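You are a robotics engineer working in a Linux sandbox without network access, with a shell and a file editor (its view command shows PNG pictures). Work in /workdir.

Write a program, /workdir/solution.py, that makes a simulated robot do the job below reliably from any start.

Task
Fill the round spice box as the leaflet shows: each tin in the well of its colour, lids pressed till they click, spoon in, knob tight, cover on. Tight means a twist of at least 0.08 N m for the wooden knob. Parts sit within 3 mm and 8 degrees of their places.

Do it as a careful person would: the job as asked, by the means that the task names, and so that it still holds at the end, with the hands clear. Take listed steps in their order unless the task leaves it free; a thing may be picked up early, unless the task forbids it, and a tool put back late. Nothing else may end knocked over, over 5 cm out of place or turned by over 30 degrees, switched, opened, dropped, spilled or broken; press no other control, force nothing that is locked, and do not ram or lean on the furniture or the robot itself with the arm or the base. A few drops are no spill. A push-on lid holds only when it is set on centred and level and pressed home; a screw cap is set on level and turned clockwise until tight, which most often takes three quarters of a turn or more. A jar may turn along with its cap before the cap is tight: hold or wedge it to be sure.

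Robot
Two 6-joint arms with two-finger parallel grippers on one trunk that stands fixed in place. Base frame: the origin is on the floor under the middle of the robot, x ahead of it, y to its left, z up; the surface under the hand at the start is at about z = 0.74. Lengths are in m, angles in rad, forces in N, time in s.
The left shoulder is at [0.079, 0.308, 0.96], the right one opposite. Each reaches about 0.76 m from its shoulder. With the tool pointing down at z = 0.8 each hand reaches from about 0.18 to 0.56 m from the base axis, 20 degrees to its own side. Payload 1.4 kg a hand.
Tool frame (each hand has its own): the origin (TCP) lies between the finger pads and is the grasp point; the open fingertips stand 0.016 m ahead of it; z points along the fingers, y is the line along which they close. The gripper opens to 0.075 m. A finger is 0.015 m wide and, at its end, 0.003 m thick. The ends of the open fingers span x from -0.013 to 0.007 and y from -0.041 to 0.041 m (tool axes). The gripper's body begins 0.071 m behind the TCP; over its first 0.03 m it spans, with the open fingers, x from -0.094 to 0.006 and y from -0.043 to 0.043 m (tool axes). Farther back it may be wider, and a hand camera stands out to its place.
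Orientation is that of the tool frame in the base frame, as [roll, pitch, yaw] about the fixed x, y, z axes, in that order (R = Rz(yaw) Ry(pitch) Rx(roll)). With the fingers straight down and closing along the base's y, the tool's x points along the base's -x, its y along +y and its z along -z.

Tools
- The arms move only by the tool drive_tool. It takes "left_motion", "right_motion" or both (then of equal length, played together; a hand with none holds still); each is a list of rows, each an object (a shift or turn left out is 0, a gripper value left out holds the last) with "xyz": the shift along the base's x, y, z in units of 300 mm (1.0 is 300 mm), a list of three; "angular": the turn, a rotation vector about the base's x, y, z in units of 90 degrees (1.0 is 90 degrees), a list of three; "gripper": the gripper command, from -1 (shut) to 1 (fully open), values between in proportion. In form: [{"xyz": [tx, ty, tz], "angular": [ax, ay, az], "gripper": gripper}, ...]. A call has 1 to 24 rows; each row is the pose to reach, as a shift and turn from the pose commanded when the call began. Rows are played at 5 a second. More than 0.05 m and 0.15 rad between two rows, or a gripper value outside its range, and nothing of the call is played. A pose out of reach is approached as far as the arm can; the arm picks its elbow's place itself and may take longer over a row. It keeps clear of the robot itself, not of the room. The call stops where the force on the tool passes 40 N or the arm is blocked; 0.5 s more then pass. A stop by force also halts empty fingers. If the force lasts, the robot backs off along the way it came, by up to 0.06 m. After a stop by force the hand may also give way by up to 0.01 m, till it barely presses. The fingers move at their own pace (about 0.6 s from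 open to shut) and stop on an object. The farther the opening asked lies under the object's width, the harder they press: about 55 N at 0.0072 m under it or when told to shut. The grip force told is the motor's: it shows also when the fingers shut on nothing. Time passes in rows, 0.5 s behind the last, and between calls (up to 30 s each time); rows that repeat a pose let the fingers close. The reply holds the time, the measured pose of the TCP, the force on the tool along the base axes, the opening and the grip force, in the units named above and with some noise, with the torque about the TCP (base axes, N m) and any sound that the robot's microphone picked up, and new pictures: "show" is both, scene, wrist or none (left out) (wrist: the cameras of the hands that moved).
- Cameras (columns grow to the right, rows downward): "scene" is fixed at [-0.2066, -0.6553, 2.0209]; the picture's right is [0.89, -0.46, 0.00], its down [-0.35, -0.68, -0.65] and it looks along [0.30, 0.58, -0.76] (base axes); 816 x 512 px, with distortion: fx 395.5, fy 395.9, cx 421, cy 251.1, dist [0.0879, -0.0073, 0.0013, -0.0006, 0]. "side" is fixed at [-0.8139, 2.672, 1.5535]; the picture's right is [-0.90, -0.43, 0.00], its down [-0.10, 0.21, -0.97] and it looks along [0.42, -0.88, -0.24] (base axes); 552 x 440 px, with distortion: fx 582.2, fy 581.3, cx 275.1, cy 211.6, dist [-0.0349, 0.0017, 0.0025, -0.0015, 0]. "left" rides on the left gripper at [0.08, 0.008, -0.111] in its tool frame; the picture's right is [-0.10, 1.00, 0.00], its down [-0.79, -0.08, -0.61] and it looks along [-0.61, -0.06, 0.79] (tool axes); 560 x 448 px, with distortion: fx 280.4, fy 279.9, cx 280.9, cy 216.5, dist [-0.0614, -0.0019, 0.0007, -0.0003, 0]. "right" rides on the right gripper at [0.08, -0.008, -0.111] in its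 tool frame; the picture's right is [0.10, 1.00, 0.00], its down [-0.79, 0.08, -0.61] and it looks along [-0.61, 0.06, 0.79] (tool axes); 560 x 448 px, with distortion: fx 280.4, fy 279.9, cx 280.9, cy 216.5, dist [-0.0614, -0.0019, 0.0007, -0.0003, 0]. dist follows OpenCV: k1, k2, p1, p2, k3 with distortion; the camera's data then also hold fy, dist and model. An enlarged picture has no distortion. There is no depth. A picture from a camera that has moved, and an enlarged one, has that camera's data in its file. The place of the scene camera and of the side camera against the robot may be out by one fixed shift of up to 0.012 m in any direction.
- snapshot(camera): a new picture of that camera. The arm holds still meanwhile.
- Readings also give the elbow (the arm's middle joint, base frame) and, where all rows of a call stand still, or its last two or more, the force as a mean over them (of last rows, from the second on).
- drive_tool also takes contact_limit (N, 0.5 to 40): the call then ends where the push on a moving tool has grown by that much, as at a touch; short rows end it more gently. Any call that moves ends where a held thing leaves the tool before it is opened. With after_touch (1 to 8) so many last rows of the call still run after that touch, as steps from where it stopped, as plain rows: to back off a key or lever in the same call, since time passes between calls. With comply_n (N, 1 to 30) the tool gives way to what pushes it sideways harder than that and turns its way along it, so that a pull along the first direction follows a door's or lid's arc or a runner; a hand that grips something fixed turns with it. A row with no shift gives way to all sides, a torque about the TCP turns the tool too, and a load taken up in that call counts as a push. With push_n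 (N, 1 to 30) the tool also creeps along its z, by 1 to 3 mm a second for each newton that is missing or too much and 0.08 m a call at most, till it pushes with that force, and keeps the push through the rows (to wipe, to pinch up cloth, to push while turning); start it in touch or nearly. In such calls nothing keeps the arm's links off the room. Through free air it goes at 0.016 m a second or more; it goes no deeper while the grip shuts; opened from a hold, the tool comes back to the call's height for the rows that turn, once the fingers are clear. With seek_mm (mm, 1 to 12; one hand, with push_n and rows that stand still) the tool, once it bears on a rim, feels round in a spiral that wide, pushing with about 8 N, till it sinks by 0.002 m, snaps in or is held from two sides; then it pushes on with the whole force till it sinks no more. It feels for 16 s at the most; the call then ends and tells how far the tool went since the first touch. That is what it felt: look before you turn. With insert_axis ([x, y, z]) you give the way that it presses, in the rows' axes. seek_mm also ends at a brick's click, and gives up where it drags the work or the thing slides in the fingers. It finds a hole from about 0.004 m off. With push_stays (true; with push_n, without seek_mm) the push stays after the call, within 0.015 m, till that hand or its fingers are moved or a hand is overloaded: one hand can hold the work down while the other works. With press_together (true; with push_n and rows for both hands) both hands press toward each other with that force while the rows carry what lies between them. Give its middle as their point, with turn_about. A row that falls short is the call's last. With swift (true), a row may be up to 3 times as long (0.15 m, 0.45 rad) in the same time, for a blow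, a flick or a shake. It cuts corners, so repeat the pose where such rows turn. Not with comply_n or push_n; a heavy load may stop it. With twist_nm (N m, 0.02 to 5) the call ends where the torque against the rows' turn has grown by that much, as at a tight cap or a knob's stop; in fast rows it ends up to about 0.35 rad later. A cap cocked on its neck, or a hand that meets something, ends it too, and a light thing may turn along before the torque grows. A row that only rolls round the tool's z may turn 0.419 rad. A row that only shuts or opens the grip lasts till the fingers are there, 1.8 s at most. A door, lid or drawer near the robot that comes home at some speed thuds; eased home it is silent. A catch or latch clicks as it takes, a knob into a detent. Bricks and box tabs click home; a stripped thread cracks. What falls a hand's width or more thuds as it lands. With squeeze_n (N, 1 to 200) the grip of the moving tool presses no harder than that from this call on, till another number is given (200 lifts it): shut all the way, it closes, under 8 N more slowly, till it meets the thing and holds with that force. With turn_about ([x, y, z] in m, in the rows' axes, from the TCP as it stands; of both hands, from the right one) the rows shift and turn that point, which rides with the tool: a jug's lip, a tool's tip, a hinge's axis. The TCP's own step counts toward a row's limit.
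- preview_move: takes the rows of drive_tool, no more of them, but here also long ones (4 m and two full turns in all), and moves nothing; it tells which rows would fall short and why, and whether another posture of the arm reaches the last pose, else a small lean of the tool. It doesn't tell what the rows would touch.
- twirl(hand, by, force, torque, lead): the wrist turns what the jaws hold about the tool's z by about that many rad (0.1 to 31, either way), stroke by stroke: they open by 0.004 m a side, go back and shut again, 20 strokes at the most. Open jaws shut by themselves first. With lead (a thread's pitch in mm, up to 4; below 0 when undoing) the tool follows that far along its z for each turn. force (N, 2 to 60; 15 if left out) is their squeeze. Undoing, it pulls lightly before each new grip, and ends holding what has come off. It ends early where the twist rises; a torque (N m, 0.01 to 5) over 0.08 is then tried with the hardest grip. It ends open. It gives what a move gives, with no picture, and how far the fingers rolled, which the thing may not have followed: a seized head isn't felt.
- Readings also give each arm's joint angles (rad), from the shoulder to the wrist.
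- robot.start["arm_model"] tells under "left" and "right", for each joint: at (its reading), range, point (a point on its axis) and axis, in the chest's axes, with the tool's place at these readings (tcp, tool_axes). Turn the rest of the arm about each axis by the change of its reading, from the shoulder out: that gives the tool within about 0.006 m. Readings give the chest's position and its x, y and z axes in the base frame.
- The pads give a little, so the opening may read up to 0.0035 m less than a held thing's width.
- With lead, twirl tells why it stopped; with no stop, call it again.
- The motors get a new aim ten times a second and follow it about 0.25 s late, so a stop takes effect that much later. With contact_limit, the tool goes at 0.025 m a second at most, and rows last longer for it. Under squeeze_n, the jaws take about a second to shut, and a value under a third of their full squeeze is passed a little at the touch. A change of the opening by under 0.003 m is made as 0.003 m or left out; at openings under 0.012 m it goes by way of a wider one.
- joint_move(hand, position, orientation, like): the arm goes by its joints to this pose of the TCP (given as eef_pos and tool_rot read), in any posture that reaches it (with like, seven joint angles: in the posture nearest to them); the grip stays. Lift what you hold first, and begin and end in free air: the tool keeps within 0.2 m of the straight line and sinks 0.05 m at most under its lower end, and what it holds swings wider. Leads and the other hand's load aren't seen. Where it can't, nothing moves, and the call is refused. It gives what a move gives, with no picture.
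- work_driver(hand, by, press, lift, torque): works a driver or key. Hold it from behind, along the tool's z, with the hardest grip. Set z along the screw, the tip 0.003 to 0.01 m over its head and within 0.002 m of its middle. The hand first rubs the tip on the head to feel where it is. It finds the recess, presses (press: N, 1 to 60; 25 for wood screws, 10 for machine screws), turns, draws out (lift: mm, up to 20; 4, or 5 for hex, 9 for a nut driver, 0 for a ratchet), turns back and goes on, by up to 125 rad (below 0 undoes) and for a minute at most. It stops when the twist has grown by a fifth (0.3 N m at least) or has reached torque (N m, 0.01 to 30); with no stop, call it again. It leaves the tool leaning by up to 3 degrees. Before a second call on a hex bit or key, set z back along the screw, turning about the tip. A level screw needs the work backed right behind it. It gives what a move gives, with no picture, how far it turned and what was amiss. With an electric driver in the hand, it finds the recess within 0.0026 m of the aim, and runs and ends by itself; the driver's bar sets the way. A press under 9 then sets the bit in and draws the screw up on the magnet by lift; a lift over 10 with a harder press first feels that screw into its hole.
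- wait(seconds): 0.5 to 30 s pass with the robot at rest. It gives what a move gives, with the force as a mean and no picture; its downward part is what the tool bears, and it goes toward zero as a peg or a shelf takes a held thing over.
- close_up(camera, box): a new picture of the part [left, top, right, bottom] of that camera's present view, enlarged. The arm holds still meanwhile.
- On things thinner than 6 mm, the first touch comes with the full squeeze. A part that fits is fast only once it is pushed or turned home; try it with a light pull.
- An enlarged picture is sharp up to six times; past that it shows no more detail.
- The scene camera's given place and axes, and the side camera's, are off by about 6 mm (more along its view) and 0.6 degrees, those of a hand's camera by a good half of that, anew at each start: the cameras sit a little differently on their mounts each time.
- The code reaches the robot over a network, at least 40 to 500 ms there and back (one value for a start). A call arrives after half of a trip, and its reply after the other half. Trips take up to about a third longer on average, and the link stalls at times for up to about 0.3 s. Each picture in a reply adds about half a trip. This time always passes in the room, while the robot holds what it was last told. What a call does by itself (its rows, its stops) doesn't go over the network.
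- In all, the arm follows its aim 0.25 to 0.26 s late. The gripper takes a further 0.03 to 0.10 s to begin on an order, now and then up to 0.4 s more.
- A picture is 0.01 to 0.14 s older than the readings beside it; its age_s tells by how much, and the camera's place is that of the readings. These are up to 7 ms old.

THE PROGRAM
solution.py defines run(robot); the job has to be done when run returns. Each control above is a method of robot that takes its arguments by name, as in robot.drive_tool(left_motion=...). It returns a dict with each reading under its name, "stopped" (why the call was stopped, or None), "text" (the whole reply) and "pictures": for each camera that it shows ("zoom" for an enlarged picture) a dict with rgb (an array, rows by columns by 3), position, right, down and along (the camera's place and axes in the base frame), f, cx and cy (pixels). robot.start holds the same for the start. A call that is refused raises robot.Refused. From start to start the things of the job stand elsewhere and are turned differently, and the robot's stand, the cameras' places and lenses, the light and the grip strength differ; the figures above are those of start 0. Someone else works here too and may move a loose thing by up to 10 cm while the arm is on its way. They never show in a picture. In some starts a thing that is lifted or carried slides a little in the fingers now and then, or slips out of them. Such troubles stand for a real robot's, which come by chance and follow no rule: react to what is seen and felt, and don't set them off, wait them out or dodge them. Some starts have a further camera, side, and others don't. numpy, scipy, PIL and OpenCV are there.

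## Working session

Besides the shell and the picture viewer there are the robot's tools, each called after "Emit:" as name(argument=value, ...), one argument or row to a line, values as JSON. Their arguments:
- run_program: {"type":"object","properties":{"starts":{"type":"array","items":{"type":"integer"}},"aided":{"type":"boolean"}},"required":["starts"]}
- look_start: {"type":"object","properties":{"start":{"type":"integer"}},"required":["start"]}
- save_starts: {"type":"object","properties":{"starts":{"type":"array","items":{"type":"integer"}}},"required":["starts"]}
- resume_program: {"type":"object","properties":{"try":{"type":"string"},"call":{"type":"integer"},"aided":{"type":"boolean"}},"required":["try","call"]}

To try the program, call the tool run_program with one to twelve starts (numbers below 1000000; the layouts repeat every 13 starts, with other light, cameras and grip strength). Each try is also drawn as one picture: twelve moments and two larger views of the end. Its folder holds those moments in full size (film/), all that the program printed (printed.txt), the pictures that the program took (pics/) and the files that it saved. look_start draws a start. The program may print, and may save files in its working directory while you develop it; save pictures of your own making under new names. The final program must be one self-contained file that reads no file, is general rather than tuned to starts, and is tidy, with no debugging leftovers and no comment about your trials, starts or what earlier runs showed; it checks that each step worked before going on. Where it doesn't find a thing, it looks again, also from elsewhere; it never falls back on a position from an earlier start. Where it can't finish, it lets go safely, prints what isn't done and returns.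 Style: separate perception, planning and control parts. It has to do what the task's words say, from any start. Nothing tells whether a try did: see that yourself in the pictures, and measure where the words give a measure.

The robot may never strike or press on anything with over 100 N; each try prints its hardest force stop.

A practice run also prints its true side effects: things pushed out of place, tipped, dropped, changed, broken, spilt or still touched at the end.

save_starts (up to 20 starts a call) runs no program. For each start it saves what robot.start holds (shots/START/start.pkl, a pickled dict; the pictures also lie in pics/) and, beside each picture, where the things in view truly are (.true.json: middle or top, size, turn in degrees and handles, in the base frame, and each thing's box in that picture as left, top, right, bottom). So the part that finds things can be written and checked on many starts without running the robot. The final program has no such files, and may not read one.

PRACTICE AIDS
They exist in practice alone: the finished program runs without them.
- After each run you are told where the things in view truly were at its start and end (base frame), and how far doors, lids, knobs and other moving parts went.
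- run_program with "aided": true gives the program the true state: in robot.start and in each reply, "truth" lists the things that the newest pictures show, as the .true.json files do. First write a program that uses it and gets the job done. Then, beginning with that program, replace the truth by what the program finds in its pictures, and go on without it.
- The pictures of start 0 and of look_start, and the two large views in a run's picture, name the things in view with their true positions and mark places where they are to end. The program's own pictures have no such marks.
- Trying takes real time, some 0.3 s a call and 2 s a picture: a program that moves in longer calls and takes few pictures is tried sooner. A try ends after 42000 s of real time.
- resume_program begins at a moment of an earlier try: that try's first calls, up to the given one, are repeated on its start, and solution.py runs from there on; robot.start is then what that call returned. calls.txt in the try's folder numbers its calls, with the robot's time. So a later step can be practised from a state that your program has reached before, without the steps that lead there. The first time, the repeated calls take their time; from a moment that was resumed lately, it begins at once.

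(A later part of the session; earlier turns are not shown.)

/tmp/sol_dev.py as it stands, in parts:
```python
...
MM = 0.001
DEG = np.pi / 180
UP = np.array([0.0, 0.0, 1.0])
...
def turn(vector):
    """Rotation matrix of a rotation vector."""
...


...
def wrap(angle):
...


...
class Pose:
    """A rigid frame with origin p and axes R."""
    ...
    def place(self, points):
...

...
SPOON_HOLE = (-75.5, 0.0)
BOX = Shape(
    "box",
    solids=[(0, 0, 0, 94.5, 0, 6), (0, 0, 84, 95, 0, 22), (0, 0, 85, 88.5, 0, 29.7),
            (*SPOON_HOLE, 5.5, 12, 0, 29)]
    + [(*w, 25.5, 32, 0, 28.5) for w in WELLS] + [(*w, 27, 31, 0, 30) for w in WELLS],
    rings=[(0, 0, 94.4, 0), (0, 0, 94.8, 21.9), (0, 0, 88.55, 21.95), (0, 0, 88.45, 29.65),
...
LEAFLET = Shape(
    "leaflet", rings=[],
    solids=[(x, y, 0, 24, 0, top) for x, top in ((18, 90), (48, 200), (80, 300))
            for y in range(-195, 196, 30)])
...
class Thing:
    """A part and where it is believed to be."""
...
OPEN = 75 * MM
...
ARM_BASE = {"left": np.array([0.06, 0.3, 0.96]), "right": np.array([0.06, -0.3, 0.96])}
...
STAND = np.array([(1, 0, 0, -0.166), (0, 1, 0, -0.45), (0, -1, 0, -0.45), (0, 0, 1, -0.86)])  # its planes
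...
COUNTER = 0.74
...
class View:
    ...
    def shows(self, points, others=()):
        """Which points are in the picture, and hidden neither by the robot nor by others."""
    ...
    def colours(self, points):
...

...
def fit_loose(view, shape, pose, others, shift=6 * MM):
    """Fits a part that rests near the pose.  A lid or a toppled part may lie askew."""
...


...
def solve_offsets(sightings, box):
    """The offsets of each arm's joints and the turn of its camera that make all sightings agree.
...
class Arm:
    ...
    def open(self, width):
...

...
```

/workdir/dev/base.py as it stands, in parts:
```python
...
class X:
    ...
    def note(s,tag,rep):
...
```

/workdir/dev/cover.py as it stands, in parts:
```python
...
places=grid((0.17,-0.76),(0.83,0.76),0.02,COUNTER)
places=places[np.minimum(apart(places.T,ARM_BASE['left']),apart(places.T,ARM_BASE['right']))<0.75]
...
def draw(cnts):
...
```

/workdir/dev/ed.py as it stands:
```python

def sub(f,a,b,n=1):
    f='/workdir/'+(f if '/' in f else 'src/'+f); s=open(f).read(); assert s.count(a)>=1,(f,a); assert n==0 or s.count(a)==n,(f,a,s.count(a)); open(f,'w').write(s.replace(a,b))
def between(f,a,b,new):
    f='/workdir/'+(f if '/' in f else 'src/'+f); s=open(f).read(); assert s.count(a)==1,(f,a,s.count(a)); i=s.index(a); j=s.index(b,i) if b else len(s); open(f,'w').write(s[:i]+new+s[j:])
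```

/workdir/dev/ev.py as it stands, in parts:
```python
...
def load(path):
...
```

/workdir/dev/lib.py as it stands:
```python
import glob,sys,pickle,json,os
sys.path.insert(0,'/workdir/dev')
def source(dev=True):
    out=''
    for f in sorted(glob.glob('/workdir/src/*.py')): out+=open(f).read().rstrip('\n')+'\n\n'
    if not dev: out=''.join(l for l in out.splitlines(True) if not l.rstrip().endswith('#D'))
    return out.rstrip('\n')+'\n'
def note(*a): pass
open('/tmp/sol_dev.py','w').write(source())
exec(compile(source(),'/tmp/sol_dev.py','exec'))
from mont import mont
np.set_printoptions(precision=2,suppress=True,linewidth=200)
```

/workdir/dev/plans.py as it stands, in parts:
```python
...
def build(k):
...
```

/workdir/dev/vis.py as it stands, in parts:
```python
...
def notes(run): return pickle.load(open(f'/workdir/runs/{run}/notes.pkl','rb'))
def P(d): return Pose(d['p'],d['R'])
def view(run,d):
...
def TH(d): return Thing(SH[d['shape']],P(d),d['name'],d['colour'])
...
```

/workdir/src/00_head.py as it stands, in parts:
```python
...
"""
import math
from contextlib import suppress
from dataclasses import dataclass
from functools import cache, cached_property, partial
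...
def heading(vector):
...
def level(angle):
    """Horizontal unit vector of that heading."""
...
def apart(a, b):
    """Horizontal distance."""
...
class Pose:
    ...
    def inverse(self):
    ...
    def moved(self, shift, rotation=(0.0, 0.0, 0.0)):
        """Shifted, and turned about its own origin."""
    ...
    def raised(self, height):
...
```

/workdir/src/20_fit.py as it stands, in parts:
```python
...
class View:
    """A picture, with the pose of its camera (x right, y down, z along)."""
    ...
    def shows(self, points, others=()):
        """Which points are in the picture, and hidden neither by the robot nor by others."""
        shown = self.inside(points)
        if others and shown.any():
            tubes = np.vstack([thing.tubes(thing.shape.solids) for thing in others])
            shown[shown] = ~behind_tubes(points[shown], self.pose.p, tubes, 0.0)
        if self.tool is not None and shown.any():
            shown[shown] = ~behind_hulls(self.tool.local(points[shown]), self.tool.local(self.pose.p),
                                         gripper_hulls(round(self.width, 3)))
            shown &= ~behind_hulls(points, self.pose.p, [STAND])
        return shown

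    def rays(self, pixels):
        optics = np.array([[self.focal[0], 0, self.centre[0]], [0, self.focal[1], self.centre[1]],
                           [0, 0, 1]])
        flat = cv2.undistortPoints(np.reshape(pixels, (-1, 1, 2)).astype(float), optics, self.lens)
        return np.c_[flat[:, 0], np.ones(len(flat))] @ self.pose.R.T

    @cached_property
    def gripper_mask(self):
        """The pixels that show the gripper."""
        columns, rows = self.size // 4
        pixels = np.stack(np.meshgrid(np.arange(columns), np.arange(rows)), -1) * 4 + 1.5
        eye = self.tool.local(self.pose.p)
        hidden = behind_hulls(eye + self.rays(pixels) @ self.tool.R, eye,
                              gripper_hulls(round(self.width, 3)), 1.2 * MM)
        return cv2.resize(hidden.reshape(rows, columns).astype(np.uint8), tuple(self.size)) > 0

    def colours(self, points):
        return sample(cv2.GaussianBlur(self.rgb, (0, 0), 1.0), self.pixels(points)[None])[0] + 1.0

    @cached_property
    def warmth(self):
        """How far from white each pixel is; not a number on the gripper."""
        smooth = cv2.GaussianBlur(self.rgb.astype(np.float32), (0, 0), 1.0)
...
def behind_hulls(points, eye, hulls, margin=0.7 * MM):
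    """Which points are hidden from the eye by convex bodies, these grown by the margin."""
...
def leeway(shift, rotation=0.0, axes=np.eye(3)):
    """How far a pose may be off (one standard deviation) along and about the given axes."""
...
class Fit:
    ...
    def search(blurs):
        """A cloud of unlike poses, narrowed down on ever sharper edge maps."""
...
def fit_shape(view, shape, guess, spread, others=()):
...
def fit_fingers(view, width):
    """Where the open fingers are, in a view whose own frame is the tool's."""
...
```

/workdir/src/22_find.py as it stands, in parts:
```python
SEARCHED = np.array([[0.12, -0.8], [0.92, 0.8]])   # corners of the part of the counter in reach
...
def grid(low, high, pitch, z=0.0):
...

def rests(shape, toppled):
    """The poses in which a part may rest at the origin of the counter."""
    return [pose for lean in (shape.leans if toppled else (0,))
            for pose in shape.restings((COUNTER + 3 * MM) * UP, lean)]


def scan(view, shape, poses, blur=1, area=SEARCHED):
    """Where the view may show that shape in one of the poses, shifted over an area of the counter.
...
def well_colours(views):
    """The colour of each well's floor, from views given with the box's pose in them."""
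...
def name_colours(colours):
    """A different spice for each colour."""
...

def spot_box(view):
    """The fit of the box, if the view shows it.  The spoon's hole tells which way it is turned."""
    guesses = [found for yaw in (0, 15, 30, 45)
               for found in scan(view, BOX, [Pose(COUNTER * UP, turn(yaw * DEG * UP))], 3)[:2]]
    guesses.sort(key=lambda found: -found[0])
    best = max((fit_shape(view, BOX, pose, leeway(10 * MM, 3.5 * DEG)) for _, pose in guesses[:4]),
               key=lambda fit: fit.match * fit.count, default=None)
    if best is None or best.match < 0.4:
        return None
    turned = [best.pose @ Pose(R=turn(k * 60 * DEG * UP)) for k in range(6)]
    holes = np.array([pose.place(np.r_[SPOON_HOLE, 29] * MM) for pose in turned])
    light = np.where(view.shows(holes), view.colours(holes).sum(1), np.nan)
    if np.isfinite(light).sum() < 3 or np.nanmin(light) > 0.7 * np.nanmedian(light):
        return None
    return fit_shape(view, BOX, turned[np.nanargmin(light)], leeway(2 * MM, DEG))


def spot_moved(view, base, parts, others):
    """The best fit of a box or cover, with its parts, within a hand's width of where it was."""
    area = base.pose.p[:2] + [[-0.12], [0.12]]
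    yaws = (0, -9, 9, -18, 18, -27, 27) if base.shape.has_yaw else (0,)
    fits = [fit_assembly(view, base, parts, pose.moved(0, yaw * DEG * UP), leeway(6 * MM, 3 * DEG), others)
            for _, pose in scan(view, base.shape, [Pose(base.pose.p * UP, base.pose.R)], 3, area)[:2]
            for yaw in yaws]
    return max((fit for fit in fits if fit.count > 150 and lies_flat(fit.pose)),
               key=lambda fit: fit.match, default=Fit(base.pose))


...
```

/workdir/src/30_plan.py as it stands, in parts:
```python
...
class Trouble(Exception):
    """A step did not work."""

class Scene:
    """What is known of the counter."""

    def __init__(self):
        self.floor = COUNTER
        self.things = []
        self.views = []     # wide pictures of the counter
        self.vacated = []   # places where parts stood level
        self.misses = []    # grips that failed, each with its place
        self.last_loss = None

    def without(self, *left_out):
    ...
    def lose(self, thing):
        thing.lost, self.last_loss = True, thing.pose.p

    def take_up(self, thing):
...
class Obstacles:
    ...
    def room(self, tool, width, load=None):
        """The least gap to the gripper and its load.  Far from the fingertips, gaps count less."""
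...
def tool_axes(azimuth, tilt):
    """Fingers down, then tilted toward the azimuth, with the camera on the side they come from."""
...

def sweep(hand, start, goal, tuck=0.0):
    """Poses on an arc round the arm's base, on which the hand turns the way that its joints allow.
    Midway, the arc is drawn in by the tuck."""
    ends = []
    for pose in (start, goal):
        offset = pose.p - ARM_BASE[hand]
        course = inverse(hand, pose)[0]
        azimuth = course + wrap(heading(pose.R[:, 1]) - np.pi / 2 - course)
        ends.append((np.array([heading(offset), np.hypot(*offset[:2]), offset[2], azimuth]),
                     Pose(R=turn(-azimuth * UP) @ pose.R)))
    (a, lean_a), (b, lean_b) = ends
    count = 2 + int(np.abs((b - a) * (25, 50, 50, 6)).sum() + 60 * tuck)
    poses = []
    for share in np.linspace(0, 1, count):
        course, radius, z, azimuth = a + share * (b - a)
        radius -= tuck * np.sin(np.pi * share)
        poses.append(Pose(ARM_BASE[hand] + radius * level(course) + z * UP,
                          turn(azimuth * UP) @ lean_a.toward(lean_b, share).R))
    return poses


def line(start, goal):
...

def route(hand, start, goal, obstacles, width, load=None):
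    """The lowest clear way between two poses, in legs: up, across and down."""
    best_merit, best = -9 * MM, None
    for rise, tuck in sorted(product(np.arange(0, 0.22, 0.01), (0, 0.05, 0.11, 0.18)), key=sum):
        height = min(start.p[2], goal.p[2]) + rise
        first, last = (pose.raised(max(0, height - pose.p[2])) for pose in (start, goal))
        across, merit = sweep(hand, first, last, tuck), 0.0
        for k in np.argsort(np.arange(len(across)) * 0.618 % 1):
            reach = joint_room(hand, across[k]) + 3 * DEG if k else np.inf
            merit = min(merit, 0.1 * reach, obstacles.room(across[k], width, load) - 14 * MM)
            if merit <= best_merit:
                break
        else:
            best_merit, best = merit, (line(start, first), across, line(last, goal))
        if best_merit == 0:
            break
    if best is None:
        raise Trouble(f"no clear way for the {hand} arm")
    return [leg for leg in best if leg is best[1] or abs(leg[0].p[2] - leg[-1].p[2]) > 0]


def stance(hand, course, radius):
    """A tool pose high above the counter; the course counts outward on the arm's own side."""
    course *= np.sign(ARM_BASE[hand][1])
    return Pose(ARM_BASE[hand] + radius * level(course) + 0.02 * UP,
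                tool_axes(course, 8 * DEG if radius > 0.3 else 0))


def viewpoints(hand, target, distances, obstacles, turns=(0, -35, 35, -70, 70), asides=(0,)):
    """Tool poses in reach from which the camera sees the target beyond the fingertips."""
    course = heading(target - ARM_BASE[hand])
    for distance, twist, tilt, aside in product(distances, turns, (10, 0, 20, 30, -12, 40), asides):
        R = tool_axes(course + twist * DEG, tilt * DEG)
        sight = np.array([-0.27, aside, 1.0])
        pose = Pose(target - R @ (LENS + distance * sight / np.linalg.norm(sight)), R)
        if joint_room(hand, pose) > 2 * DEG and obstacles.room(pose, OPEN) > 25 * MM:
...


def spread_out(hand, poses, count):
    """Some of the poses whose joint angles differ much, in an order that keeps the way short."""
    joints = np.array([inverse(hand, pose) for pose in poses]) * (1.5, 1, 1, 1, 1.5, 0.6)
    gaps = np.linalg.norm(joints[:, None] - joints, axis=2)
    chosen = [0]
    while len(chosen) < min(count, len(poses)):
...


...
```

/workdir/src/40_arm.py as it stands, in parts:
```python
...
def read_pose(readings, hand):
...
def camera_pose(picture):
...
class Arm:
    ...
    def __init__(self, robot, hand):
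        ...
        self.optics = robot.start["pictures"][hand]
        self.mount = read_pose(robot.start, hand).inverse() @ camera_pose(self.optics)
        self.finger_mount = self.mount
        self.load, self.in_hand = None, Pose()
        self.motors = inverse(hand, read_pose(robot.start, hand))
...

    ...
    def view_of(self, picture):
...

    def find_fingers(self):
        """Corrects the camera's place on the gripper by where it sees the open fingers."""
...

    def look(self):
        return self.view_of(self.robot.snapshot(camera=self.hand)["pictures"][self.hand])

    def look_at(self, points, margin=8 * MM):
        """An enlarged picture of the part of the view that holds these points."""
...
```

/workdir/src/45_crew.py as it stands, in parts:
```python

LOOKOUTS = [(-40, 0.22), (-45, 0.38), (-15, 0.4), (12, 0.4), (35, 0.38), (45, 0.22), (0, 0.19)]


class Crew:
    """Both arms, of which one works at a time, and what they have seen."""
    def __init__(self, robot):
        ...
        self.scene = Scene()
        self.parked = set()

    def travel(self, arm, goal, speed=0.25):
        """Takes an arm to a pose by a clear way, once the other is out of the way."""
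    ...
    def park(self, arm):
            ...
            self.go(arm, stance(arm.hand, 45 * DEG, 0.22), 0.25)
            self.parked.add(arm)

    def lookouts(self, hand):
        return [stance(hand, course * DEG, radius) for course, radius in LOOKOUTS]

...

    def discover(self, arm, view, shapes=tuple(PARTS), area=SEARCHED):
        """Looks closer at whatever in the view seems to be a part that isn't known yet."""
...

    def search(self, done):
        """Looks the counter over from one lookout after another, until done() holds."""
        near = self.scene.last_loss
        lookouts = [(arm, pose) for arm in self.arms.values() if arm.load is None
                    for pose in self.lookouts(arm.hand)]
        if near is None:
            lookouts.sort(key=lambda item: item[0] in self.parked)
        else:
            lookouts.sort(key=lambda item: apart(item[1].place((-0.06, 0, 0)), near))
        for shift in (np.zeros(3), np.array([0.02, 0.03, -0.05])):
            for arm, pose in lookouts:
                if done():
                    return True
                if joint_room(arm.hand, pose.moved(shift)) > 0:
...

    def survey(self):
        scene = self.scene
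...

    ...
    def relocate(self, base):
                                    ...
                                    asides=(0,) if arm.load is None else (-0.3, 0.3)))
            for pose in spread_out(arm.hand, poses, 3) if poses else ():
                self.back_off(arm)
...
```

View /workdir/v/a.png

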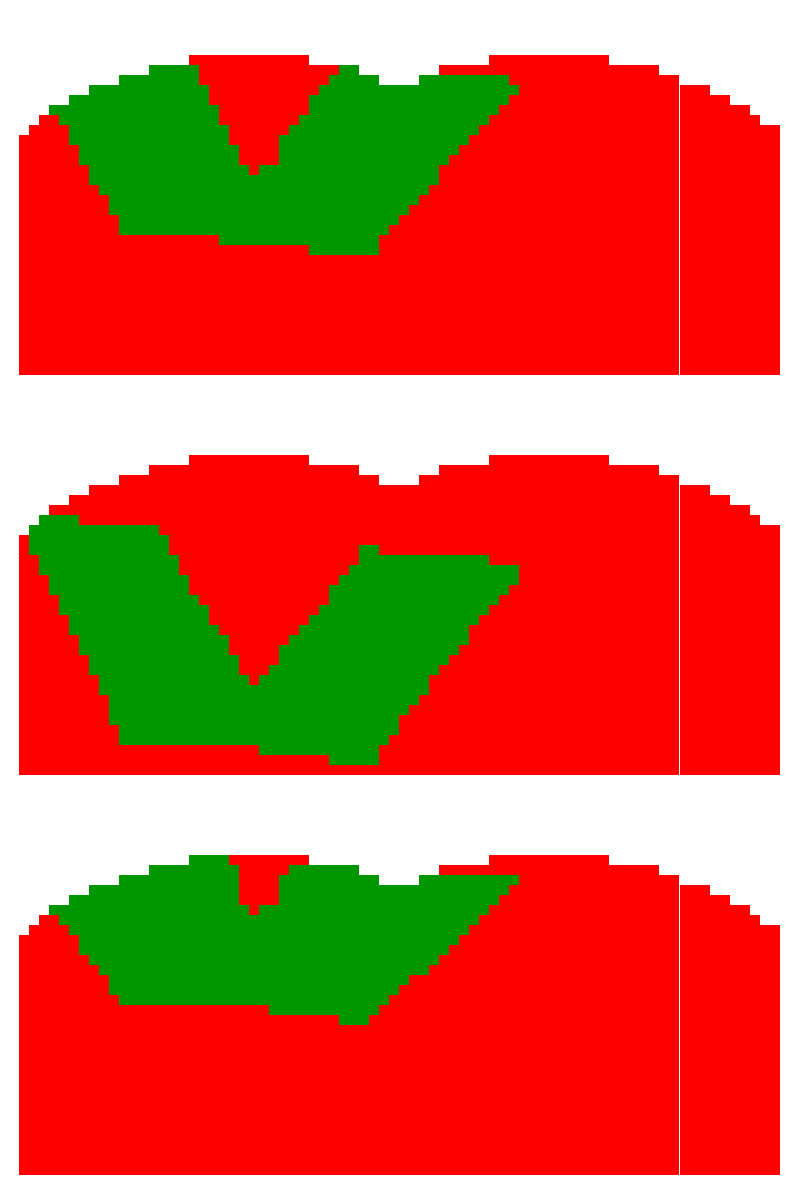

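```bash
cd /workdir && python - <<'E'
import sys; sys.path.insert(0,'/workdir/dev')
from vis import *
np.set_printoptions(precision=1,suppress=True,linewidth=200)
for run in sorted(os.listdir('runs')):
    if run<'024': continue
    N=[n for n in notes(run) if n[1]=='calibrate']
    S=[(n[4][0],n[4][1],P(n[4][2])) for n in N]; box=P(N[-1][6])
    e,b=solve_offsets(S,box); out=[]
    for h in ARM_BASE:
        s=[x for x in S if x[0]==h]; e1,b1=solve_offsets(s,box)
        out+= [len(s),(b1.p-b.p)[:2]/MM,round((b1.yaw-b.yaw)/DEG,1),(e1[h][0]-e[h][0])/DEG]
    print(run,*out,'min match %.2f'%min(n[3]['match'] for n in N))
E
```

```text
024_start3 7 [7.7 8.2] 1.1 [ 1.2 -0.   0.   0.  -0.   0.1] 7 [ 0.1 -1. ] 0.0 [-0.1 -0.   0.   0.   0.  -0.2] min match 0.73
024_start4 7 [11.9 15.7] 2.3 [ 2.3  0.  -0.  -0.  -0.   0.1] 7 [-8.   8.7] 1.4 [ 1.4 -0.   0.1  0.  -0.  -0. ] min match 0.74
024_start7 7 [2.6 5. ] 0.7 [ 0.6  0.   0.  -0.   0.  -0.1] 7 [ 3.3 -4.2] -0.7 [-0.5 -0.   0.  -0.  -0.   0.1] min match 0.68
024_start9 7 [ -8.2 -17.3] -1.9 [-2.3  0.  -0.  -0.   0.1 -0.5] 7 [ 12.8 -11.8] -2.1 [-1.7  0.1 -0.1 -0.1 -0.1  0.4] min match 0.67
025_start16 7 [7.8 8.3] 1.1 [ 1.2 -0.   0.   0.  -0.   0.1] 7 [ 0.2 -1. ] -0.0 [-0.1 -0.   0.   0.   0.  -0.1] min match 0.70
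025_start18 7 [2.8 4. ] 0.6 [ 0.6  0.  -0.  -0.  -0.  -0. ] 7 [-1.2  1.1] 0.2 [ 0.2 -0.   0.   0.  -0.   0. ] min match 0.72
025_start19 7 [12.5 13.4] 2.3 [ 1.9  0.1 -0.2 -0.   0.  -0.2] 7 [-12.2  17.4] 2.2 [ 2.5 -0.   0.   0.  -0.1  0.3] min match 0.71
025_start20 7 [2.6 4.9] 0.8 [ 0.6  0.  -0.  -0.   0.  -0.1] 7 [ 3.1 -4. ] -0.6 [-0.5  0.   0.  -0.  -0.   0.1] min match 0.77
025_start23 7 [2.  2.6] 0.3 [ 0.4 -0.   0.   0.  -0.   0.1] 7 [ 5.6 -8.3] -1.2 [-1.3 -0.   0.   0.   0.  -0.1] min match 0.71
025_start24 7 [-12.  -13.4] -1.7 [-1.9 -0.   0.   0.   0.1 -0.3] 7 [  8.  -11.5] -2.0 [-1.7  0.1 -0.1 -0.  -0.   0.3] min match 0.67
026_start13 7 [-4.5 -6.1] -0.5 [-0.8  0.  -0.1 -0.   0.1 -0.3] 7 [0.5 0.3] -0.3 [-0.   0.  -0.  -0.1 -0.   0.3] min match 0.73
026_start14 7 [-3.9 -4.2] -0.3 [-0.6  0.  -0.  -0.   0.1 -0.3] 7 [-0.5  1.4] -0.2 [ 0.2  0.  -0.  -0.  -0.   0.4] min match 0.68
026_start25 7 [-17.5 -16.1] -1.8 [-2.6  0.1 -0.1  0.   0.1 -0.7] 7 [ 3.7 -4.6] -1.5 [-0.8  0.1 -0.1 -0.1 -0.   0.8] min match 0.69
026_start36 7 [2.4 2.8] 0.6 [ 0.4 -0.   0.   0.   0.  -0.1] 7 [ 5.9 -8.2] -1.4 [-1.3  0.  -0.  -0.  -0.   0.1] min match 0.67
026_start41 7 [3.2 5.6] 0.3 [ 0.6 -0.1  0.1  0.1 -0.1  0.3] 1 [ 9.2 13. ] 120.3 [ -6.5  -0.7   0.    3.8   1.7 -19.5] min match 0.60
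026_start60 7 [5.4 8.1] 1.2 [ 1.   0.  -0.  -0.   0.  -0.1] 7 [ 3.9 -5.5] -0.9 [-0.7  0.  -0.  -0.  -0.   0.1] min match 0.70
```

```bash
cd /workdir && cat dev/lib.py; grep -h "Trouble" runs/02[2-6]*/printed.txt | sort | uniq -c | sort -rn | head -30; python - <<'E'
import sys; sys.path.insert(0,'/workdir/dev')
from vis import *
np.set_printoptions(precision=1,suppress=True,linewidth=200)
for run in sorted(os.listdir('runs')):
    if run<'025': continue
    N=[n for n in notes(run) if n[1]=='calibrate']
    box=P(N[-1][6]); k=int(run.split('start')[1])
    t=[t for t in json.load(open(f'/workdir/shots/{k%13}/pics/000_scene.true.json'))['things'] if t['name'].startswith('round')][0]
    L=[]
    for n in N:
        v=view(run,n[2]); p=P(n[3]); p=p@Pose(R=turn(round(wrap(box.yaw-p.yaw)/(60*DEG))*60*DEG*UP))
        holes=np.array([(p@Pose(R=turn(j*60*DEG*UP))).place(np.r_[SPOON_HOLE,29]*MM) for j in range(6)])
        l=np.where(v.shows(holes),v.colours(holes).sum(1),np.nan); L.append(l/np.nanmedian(l))
    print(run,(box.p-t['centre'])[:2]/MM,[round(N[-1][5][h][0][0]/DEG,1) for h in ARM_BASE],np.round(100*np.nanmedian(L,0)),np.isfinite(L).sum(0),[n[3]['count'] for n in N[::7]], 'yaw',round(box.yaw/DEG))
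E
```

```text
import glob,sys,pickle,json,os
sys.path.insert(0,'/workdir/dev')
def source(dev=True):
    out=''
    for f in sorted(glob.glob('/workdir/src/*.py')): out+=open(f).read().rstrip('\n')+'\n\n'
    if not dev: out=''.join(l for l in out.splitlines(True) if not l.rstrip().endswith('#D'))
    return out.rstrip('\n')+'\n'
def note(*a): pass
open('/tmp/sol_dev.py','w').write(source())
exec(compile(source(),'/tmp/sol_dev.py','exec'))
from mont import mont
np.set_printoptions(precision=2,suppress=True,linewidth=200)
     15 Trouble: the lid is not where it was.
      8 Trouble: the fingers did not close on the spoon.
      8 Trouble: no knob is to be seen.
      5 Trouble: the knob or its seat is out of reach.
      4 Trouble: the chili is not where it was.
      4 Trouble: no turmeric is to be seen.
      4 Trouble: no mint is to be seen.
      4 Trouble: a lid is out of reach.
      3 Trouble: the salt is not where it was.
      2 Trouble: the turmeric or its seat is out of reach.
      2 Trouble: the turmeric is not where it was.
      2 Trouble: the mint could not be lined up.
      2 Trouble: the left arm stopped: stopped in row 5 (left hand): the held thing left the tool; the commanded pose is now the measured one.
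      2 Trouble: the knob is not on its stud.
      2 Trouble: the cover is not where it was.
      2 Trouble: no salt is to be seen.
      2 Trouble: no room for the left hand with the turmeric.
      2 Trouble: no clear way for the left arm.
      1 Trouble: the lid did not click.
      1 Trouble: the knob is not where it was.
      1 Trouble: the cover is not to be seen.
      1 Trouble: no room for the right hand with the lid.
      1 Trouble: no room for the left hand with the salt.
      1 Trouble: no room for the left hand with the lid.
      1 Trouble while recovering: the right arm: stopped in row 10 (right hand): the held thing left the tool; the commanded pose is now the measured one.
025_start16 [-2.2  3.8] [np.float64(-1.2), np.float64(0.1)] [ 17. 108.  92. 105. 100. 104.] [14 13 13 13 14 14] [370, 265] yaw -7
025_start18 [-11.4   7.1] [np.float64(-0.6), np.float64(-0.2)] [ 18. 110.  97. 111. 100. 100.] [14 14 14 14 13 13] [333, 373] yaw -22
025_start19 [ 9.9 -8.3] [np.float64(-2.0), np.float64(-2.5)] [ 17. 106.  94. 109. 101. 100.] [14 13 13 13 14 14] [372, 294] yaw 1
025_start20 [-2.8  4.3] [np.float64(-0.6), np.float64(0.5)] [ 24. 113.  92. 107. 102. 101.] [14 14 14 13 13 13] [173, 354] yaw 10
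025_start23 [-3.1 -3.7] [np.float64(-0.4), np.float64(1.3)] [ 14. 104.  92. 111. 102. 100.] [14 14 13 14 14 14] [398, 336] yaw 6
025_start24 [3.5 8.6] [np.float64(1.9), np.float64(1.7)] [ 22. 108.  89. 108. 101.  99.] [14 13 13 13 14 14] [378, 281] yaw 11
026_start13 [-0.5 -1.6] [np.float64(0.8), np.float64(0.0)] [ 18. 108.  89. 106. 102. 101.] [14 14 13 14 13 14] [358, 350] yaw 0
026_start14 [-0.3 -3.4] [np.float64(0.6), np.float64(-0.2)] [ 15. 103.  93. 110. 103. 104.] [14 14 13 14 14 14] [383, 391] yaw -5
026_start25 [2.5 4.1] [np.float64(2.6), np.float64(0.8)] [ 21. 106.  93. 109. 101.  99.] [14 13 14 13 14 14] [458, 339] yaw 7
026_start36 [-3.4 -3.4] [np.float64(-0.4), np.float64(1.3)] [ 17.  99.  84. 111. 103. 102.] [14 14 13 14 14 14] [397, 341] yaw 6
026_start41 [-7.7 -9.3] [np.float64(-0.6), np.float64(6.5)] [101. 101.  29. 107.  91. 112.] [7 8 8 7 8 6] [309, 140] yaw -143
026_start60 [0.4 3.9] [np.float64(-1.0), np.float64(0.7)] [ 23. 105.  87. 110. 100. 102.] [14 14 13 14 13 14] [320, 308] yaw 2
```

```bash
cd /workdir && python - <<'E'
import sys; sys.path.insert(0,'/workdir/dev')
from vis import *
np.set_printoptions(precision=1,suppress=True,linewidth=200)
D={}
for run in sorted(os.listdir('runs')):
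    if run<'024': continue
    N=[n for n in notes(run) if n[1] in('held','dipped','seated','trouble','pressed','knob')]
    for i,n in enumerate(N):
        if n[1]=='dipped':
            sh=N[i-1][3]['shape']; f=0; j=i+1
            while j<len(N) and N[j][1]=='pressed': f=N[j][2]; j+=1
            bad=j<len(N) and (N[j][1]=='trouble' or (j+1<len(N) and N[j+1][1]=='trouble' and 'sit' in N[j+1][2]))
            D.setdefault(sh,[]).append((np.hypot(*n[2][:2]),n[2][2],f,bad,run,n[0]))
for sh,L in D.items():
    L.sort(reverse=True); print(sh,len(L),'median %.1f'%np.median([l[0] for l in L]),' '.join('%.1f/%.1f/%d%s'%(*l[:3],'!'*l[3]) for l in L[:24]),[l for l in L if l[3]])
E
```

```text
tin 99 median 1.3 2.7/8.4/0 2.5/21.2/0 2.2/16.7/0 2.2/21.6/0 2.1/21.5/0 2.0/20.9/0 2.0/16.7/0 2.0/20.8/0 1.9/21.1/0 1.9/20.9/0 1.9/20.8/0 1.8/20.5/0 1.8/20.2/0 1.8/20.6/0 1.8/20.7/0 1.8/21.6/0 1.8/18.3/0 1.8/17.5/0 1.7/20.0/0 1.7/18.2/0 1.7/21.0/0 1.7/18.7/0 1.7/20.7/0 1.6/20.5/0 []
lid 98 median 1.3 3.6/3.9/35! 2.5/1.7/24 2.2/7.6/18 2.0/2.0/18 1.9/1.4/24 1.9/0.8/24 1.9/0.5/18 1.8/1.1/24 1.8/0.6/24 1.8/1.4/24 1.8/2.8/24 1.8/1.0/24 1.8/2.2/24 1.7/1.9/18 1.7/1.1/18 1.7/2.1/18 1.7/2.4/24 1.7/1.3/18 1.6/1.9/24 1.6/1.4/24 1.6/1.7/18 1.6/1.0/18 1.6/2.6/18 1.6/1.2/18 [(np.float64(3.6418798523802196), np.float64(3.9072140278653515), 35, True, '026_start13', 311)]
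spoon 12 median 1.5 3.3/19.5/0 3.2/17.6/0 3.0/19.0/0 1.7/19.0/0 1.7/20.4/0 1.6/18.7/0 1.4/20.2/0 1.3/20.0/0 1.1/18.0/0 1.1/17.6/0 1.0/21.1/0 0.5/19.0/0 []
knob 12 median 0.8 2.9/3.6/0 1.4/4.9/0 1.4/5.8/0 1.0/5.0/0 0.8/8.3/0 0.8/7.8/0 0.7/5.7/0 0.7/5.1/0 0.6/5.3/0 0.5/5.3/0 0.4/7.5/0 0.2/7.9/0 []
cover 11 median 1.2 1.7/2.9/16 1.6/1.8/16 1.6/3.2/16 1.4/1.9/16 1.3/1.7/16 1.2/1.6/16 1.2/2.7/16 1.2/1.8/16 1.0/3.9/16 1.0/3.1/16 0.2/3.3/16 []
```

```bash
cd /workdir && cp -r src /tmp/src_026 && python - <<'E'
import sys; sys.path.insert(0,'/workdir/dev')
from ed import *
# ---- perception
sub('20_fit.py',"shown &= ~behind_hulls(points, self.pose.p, [STAND])","shown &= ~behind_hulls(points, self.pose.p, [STAND], -10 * MM)")
between('22_find.py','def spot_box(view):','def spot_moved','''def spot_box(view):
    """The fit of the box, up to sixths of a turn."""
    guesses = [found for yaw in (0, 15, 30, 45)
               for found in scan(view, BOX, [Pose(COUNTER * UP, turn(yaw * DEG * UP))], 3)[:2]]
    guesses.sort(key=lambda found: -found[0])
    return max((fit_shape(view, BOX, pose, leeway(10 * MM, 3.5 * DEG)) for _, pose in guesses[:4]),
               key=lambda fit: fit.match * fit.count, default=Fit(Pose()))


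def sixths(pose):
    """The poses of the box that differ only in where the spoon's hole is."""
    return [pose @ Pose(R=turn(k * 60 * DEG * UP)) for k in range(6)]


def true_sixth(views):
    """Which of the sixths has the spoon's dark hole, from views given with the box's pose in them."""
    light = []
    for view, pose in views:
        holes = np.array([turned.place(np.r_[SPOON_HOLE, 29] * MM) for turned in sixths(pose)])
        light.append(np.where(view.shows(holes), view.colours(holes).sum(1), np.inf))
    return np.median(light, 0).argmin()


''')
sub('22_find.py','''def rests(shape, toppled):''','''PLACES = np.array([place for place in grid(*SEARCHED, 0.03, COUNTER) if place[0] > 0.18
                   and min(apart(place, base) for base in ARM_BASE.values()) < 0.75])


def clarity(view):
    """How surely the view shows a part at each of the places."""
    part = np.array([0.027 * level(k * np.pi / 3) + k % 2 * 0.04 * UP for k in range(6)])
    shown = view.shows((PLACES[:, None] + part).reshape(-1, 3)).reshape(len(PLACES), -1).all(1)
    return shown * np.interp(np.linalg.norm(PLACES - view.pose.p, axis=1), (0.4, 0.7), (0.75, 0))


def rests(shape, toppled):''')
# ---- planning
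sub('30_plan.py',"        self.last_loss = None\n","        self.doubts = np.ones(len(PLACES))  # how much a look at each place is worth\n")
sub('30_plan.py',"        thing.lost, self.last_loss = True, thing.pose.p\n","        thing.lost = True\n        self.doubts += nearness(thing.pose.p)\n")
sub('30_plan.py','''class Scene:
''','''def nearness(point):
    return np.exp(-(apart(PLACES.T, point) / 0.13) ** 2)


class Scene:
''')
sub('30_plan.py','''def sweep(hand, start, goal, tuck=0.0):
    """Poses on an arc round the arm's base, on which the hand turns the way that its joints allow.
    Midway, the arc is drawn in by the tuck."""''','''def sweep(hand, start, goal):
    """Poses on an arc round the arm's base, on which the hand turns the way that its joints allow."""''')
sub('30_plan.py',".sum() + 60 * tuck)",".sum())")
sub('30_plan.py',"        radius -= tuck * np.sin(np.pi * share)\n","")
between('30_plan.py','def route(hand','        for k in np.argsort(np.arange(len(across))','''def drawn_in(hand, pose, radius):
    """The pose, shifted toward the arm's base until it is within that radius."""
    return pose.moved(max(0, apart(pose.p, ARM_BASE[hand]) - radius) * level(heading(ARM_BASE[hand] - pose.p)))


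def route(hand, start, goal, obstacles, width, load=None):
    """The shortest clear way between two poses, in legs: up, across (drawn in if need be) and down."""
    farthest = max(apart(pose.p, ARM_BASE[hand]) for pose in (start, goal))
    best_merit, best = -9 * MM, None
    for rise, tuck in sorted(product(np.arange(0, 0.22, 0.01), (0, 0.04, 0.08, 0.13, 0.2)), key=sum):
        height = min(start.p[2], goal.p[2]) + rise
        first, last = (pose.raised(max(0, height - pose.p[2])) for pose in (start, goal))
        near, far = (drawn_in(hand, pose, farthest - tuck) for pose in (first, last))
        across, merit = line(first, near)[:-1] + sweep(hand, near, far)[1:-1] + line(far, last)[1:], 0.0
''')
between('30_plan.py','def stance(hand','def viewpoints','''def stance(hand, course, radius):
    """A tool pose high above the counter; the course counts outward on the arm's own side."""
    course *= np.sign(ARM_BASE[hand][1])
    return Pose(ARM_BASE[hand] + radius * level(course) + 0.02 * UP,
                tool_axes(course, np.interp(radius, (0.26, 0.42), (0, 20 * DEG))))


''')
# ---- control
sub('40_arm.py','''    def look(self):
''','''    @cached_property
    def lookouts(self):
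        """Poses high above the counter, each with how surely it shows the places."""
        poses = [stance(self.hand, course * DEG, radius)
                 for course in range(-50, 51, 10) for radius in (0.19, 0.26, 0.34, 0.42)]
        return {pose: clarity(View(self.optics, pose @ self.mount, pose)) for pose in poses}

    def look(self):
''')
sub('45_crew.py','''LOOKOUTS = [(-40, 0.22), (-45, 0.38), (-15, 0.4), (12, 0.4), (35, 0.38), (45, 0.22), (0, 0.19)]


''','')
sub('45_crew.py','''        self.parked = set()
''','''        self.parked = set()
        self.visits = Counter()     # to each lookout
''')
sub('45_crew.py','''            self.parked.add(arm)
''','''            self.parked.add(arm)
            arm.aim = None      # a stop of the other arm would change it
''')
between('45_crew.py','    def lookouts(self, hand):','    def discover','''    def tour(self, arms, doubts, count):
        """Yields an arm and its view from one lookout after another, each chosen to settle most doubts."""
        def worth(arm, pose):
            way = np.linalg.norm(pose.p - arm.pose.p) + 0.5 * (arm in self.parked)
            return doubts @ arm.lookouts[pose] / (1 + way + self.visits[pose])

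        for _ in range(count if arms else 0):
            obstacles = self.scene.obstacles()
            arm, pose = max(((arm, pose) for arm in arms for pose in arm.lookouts),
                            key=lambda item: worth(*item) * (obstacles.room(item[1], OPEN) > 25 * MM))
            self.visits[pose] += 1
            arm.open(OPEN)
            self.travel(arm, pose)
            doubts *= 1 - arm.lookouts[pose]
            yield arm, arm.look()

    def calibrate(self):
        """Finds the box, and from it the true joint angles of both arms.  Returns the wells' spices."""
        scene, sightings, views = self.scene, [], []

        def learn(arm, view, fit):
            if fit.match < 0.5 or fit.count < 150:
                return False
            yaw = scene.box.pose.yaw if sightings else 0.0
            pose = max(sixths(fit.pose), key=lambda pose: np.cos(pose.yaw - yaw))
            pose = fit_shape(view, BOX, pose, leeway(2 * MM, DEG)).pose
            sightings.append((arm.hand, arm.motors, arm.finger_mount @ view.pose.inverse() @ pose))
            views.append((view, pose))
            errors, pose = solve_offsets(sightings, pose)
            for hand, (offsets, camera_turn) in errors.items():
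                self.arms[hand].offsets = offsets
                self.arms[hand].mount = camera_turn @ self.arms[hand].finger_mount
            scene.things = [Thing(BOX, pose), Thing(LEAFLET, Pose(pose.p + (0.14, 0, 0)))]
            note("calibrate", view, fit, sightings[-1], errors, pose)  #D
            return True

        scene.floor = COUNTER + 0.08
        for arm in self.arms.values():
            if not any(learn(arm, view, spot_box(view))
                       for _, view in self.tour([arm], nearness(PLACES.mean(0)) + 0.02, 10)):
                raise Trouble("the box is not to be seen")
            poses = list(viewpoints(arm.hand, scene.box.pose.p, (0.27, 0.33, 0.4), scene.obstacles(),
                                    asides=(0, -0.3, 0.3)))
            seen = 0
            for pose in spread_out(arm.hand, poses, 6):
                self.travel(arm, pose)
                view = arm.look_at(scene.box.pose.place(BOX.skin), 15 * MM)
                seen += learn(arm, view, fit_shape(view, BOX, scene.box.pose, leeway(9 * MM, 1.5 * DEG)))
            if seen < 4:
                raise Trouble("the views of the box do not agree")
        sixth = true_sixth(views)
        scene.floor, scene.box.pose = COUNTER, sixths(scene.box.pose)[sixth]
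        return name_colours(well_colours([(view, sixths(pose)[sixth]) for view, pose in views]))

''')
between('45_crew.py','    def search(self, done):','    def survey','''    def search(self, done):
        """Looks the counter over until done() holds.  Tells whether it does."""
        scene, free = self.scene, [arm for arm in self.arms.values() if arm.load is None]
        for arm, view in () if done() else self.tour(free, scene.doubts, 24):
            note("look", view, arm.hand)  #D
            if len(scene.views) < 14:
                scene.views.append(arm.view_of(view.picture))
            self.discover(arm, view)
            if done():
                break
        return done()

''')
sub('00_head.py',"import math\n","import math\nfrom collections import Counter\n")
sub('30_plan.py','''    """Some of the poses whose joint angles differ much, in an order that keeps the way short."""
''','''    """Some of the poses whose joint angles differ much, in an order that keeps the way short."""
    if not poses:
        return []
''')
sub('45_crew.py',"spread_out(arm.hand, poses, 3) if poses else ():","spread_out(arm.hand, poses, 3):")
between('40_arm.py','        self.mount = read_pose(robot.start, hand)','        self.load, self.in_hand','''        self.mount = self.finger_mount = self.find_mount()
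''')
between('40_arm.py','    def find_fingers(self):','    @cached_property','''    def find_mount(self):
        """The camera's pose on the gripper, corrected by where it sees the open fingers."""
        mount = read_pose(self.readings, self.hand).inverse() @ camera_pose(self.optics)
        fit = fit_fingers(View(self.optics, mount), self.width)
        return fit.pose.inverse() @ mount if fit.match > 0.6 else mount

''')
E
python - <<'E'
import sys,time; sys.path.insert(0,'/workdir/dev')
from cover import *
import plans
class R: start=st
c=Crew(R); c.scene=plans.build(0); seq=[]
def travel(arm,pose):
    for o in c.arms.values():
        if o is not arm: c.parked.add(o); o.motors=inverse(o.hand,stance(o.hand,45*DEG,0.22))
    c.parked.discard(arm); arm.motors=inverse(arm.hand,pose)
c.travel=travel
for a in c.arms.values(): a.look=lambda:None; a.open=lambda w:None
t=time.time(); cnt=0; C=[]
for i,(a,v) in enumerate(c.tour(list(c.arms.values()),c.scene.doubts,24)):
    o=a.pose.p-ARM_BASE[a.hand]; print(a.hand[0],round(heading(o)/DEG),round(np.hypot(*o[:2]),2),end='; ')
    cnt=cnt+seen(a.hand,a.pose).astype(int)
    if i in(9,13,23): C.append(cnt)
print(time.time()-t,PLACES.mean(0),len(PLACES)); draw(C)
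for a,v in c.tour([c.arms['left']],nearness(PLACES.mean(0))+0.02,10): o=a.pose.p-ARM_BASE[a.hand]; print(a.hand[0],round(heading(o)/DEG),round(np.hypot(*o[:2]),2),end='; ')
E
```

```text
r 10 0.26; r 40 0.42; l 30 0.34; l 20 0.42; r -40 0.34; r -30 0.42; r -30 0.26; r 40 0.34; r 50 0.42; l 40 0.26; l 10 0.42; l -50 0.42; r -20 0.42; r 0 0.42; l 50 0.34; l 30 0.42; l 30 0.26; l -40 0.34; r -50 0.26; r -40 0.42; r -10 0.42; r 30 0.26; l 0 0.42; l -10 0.42; 1.0948173999786377 [ 0.48 -0.    0.74] 1036
l -30 0.42; l -30 0.34; l -40 0.42; l -20 0.34; l 0 0.26; l 20 0.26; l -20 0.42; l -30 0.26; l 40 0.42; l 40 0.34; 
```

View /workdir/v/a.png

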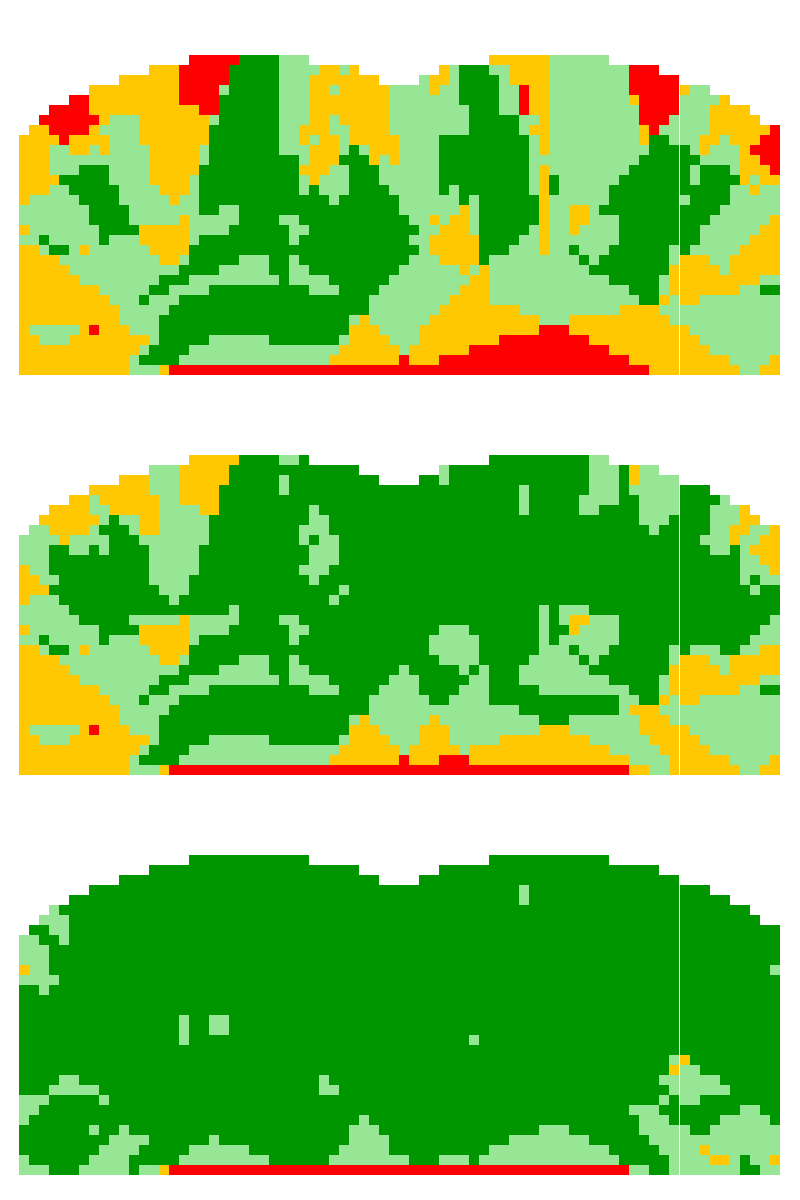

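```bash
cd /workdir && python - <<'E'
import sys; sys.path.insert(0,'/workdir/dev')
from ed import *
sub('45_crew.py',"nearness(PLACES.mean(0)) + 0.02","nearness((0.4, 0.0)) + 0.02")
from vis import *
for run in sorted(os.listdir('runs')):
    if run<'025': continue
    for n in notes(run):
        if n[1]=='inspect' and n[4]['count']<110 and n[3]['shape']!='spoon':
            v=view(run,n[2]); t=TH(n[3]); f=fit_loose(v,t.shape,t.pose,[])
            print(run,n[0],t,t.pose.p,'was %.2f %d %.0f'%(n[4]['match'],n[4]['count'],P(n[4]).lean/DEG),'now %.2f %d %.0f'%(f.match,f.count,f.pose.lean/DEG))
E
time python dev/plans.py 0 1 2 3 4 5 6 7 8 9 10 11 12 | cut -c1-420
```

```text
025_start16 380 spoon holder [ 0.44 -0.53  0.75] was 0.82 94 1 now 0.81 103 1
025_start18 362 spoon holder [ 0.42 -0.35  0.75] was 0.96 91 2 now 0.94 99 2
025_start19 378 spoon holder [ 0.42 -0.51  0.75] was 0.90 91 1 now 0.88 100 1
025_start20 371 spoon holder [ 0.48 -0.37  0.75] was 0.91 89 1 now 0.87 99 2
025_start24 396 spoon holder [ 0.43 -0.43  0.75] was 0.86 97 1 now 0.85 105 1
026_start13 426 spoon holder [ 0.44 -0.38  0.75] was 0.87 96 1 now 0.88 103 1
026_start14 332 lid [0.18 0.3  0.74] was 0.77 86 7 now 0.66 207 6
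026_start14 420 spoon holder [ 0.38 -0.44  0.75] was 0.85 92 0 now 0.88 100 1
026_start14 448 knob [ 0.19 -0.43  0.74] was 0.95 53 1 now 0.89 120 1
026_start25 366 spoon holder [ 0.39 -0.46  0.75] was 0.83 97 1 now 0.79 103 1
026_start36 412 lid [ 0.19 -0.22  0.74] was 0.74 94 1 now 0.85 247 1
026_start36 414 lid [ 0.18 -0.22  0.74] was 0.99 51 21 now 0.82 183 1
026_start36 418 lid [ 0.18 -0.22  0.74] was 0.00 0 21 now 0.76 117 1
026_start36 522 spoon holder [ 0.36 -0.51  0.75] was 0.89 93 1 now 0.82 102 1
0 cumin(0.64,0.58)l40/30>40/20R[13,14] coriander(0.63,0.30)l34/0>34/-30[14,3] spoon(0.44,-0.38)r8/90>8/90[11,12] knob(0.30,-0.50)r15/-40>15/10[14,14] stroke 220 cover(0.48,-0.24)r15/10>15/40[14,14]
1 lid(0.18,0.30)l-30/0>-30/45[9,11] spoon(0.39,-0.43)r8/80>8/85[10,12] knob(0.30,-0.50)r15/-40>15/0[14,14] stroke 225 cover(0.43,-0.29)r15/0>15/35[14,14]
2 mint(0.56,0.15)l15/-20>15/-30R[13,14] salt(0.60,0.40)l22/10>22/-30R[14,14] chili(0.47,0.25)l15/-10>15/-30R[14,14] coriander(0.64,0.18)l34/-10>34/-53[14,3] spoon(0.54,-0.48)r8/90>8/67[5,12] knob(0.30,-0.50)r22/-50>22/0[13,14] stroke 175 cover(0.58,-0.34)r22/0>22/27[14,14]
3 chili(0.65,0.24)l34/-10>34/-37[14,3] coriander(0.55,0.11)l34/-20>34/-37[14,3] spoon(0.44,-0.53)r8/70>8/83[9,12] knob(0.30,-0.50)r15/-40>15/-10[14,14] stroke 220 cover(0.48,-0.39)r15/-10>15/33[14,14]
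4 spoon(0.43,-0.36)r8/90>8/93[11,12] knob(0.30,-0.50)r15/-40>15/10[14,14] stroke 225 cover(0.47,-0.23)r15/10>15/43[14,14]
5 coriander(0.23,0.18)l8/-30>8/-43[12,1] spoon(0.43,-0.36)r15/90>15/67[10,12] knob(0.30,-0.50)r15/-40>15/10[14,14] stroke 225 cover(0.46,-0.22)r22/10>22/37[14,14]
6 spoon(0.42,-0.49)r8/70>8/93[9,11] knob(0.30,-0.50)r15/-40>15/-10[14,14] stroke 225 cover(0.46,-0.36)r15/-10>15/33[14,14]
7 coriander(0.73,0.33)l51/-20>51/0R[12,14] coriander(0.59,0.32)l34/0>34/-21[14,3] spoon(0.48,-0.37)r15/90>15/99[10,9] knob(0.30,-0.50)r15/-40>15/10[14,14] stroke 225 cover(0.52,-0.23)r34/10>34/39[14,14]Traceback (most recent call last):
  File "/workdir/dev/plans.py", line 47, in <module>
    ps=plan_drag(s,'left',l); route('left',stance('left',45*DEG,0.22),ps[0].raised(0.04),s.obstacles(),0); out.append(f'drag {inverse("left",ps[0])/DEG}'); l.pose=l.pose.moved(ps[-1].p-ps[0].p)
  File "/tmp/sol_dev.py", line 1290, in plan_drag
    raise Trouble("a lid is out of reach")
lib.Trouble: a lid is out of reach

real	0m32.467s
user	0m32.585s
sys	0m0.045s
```

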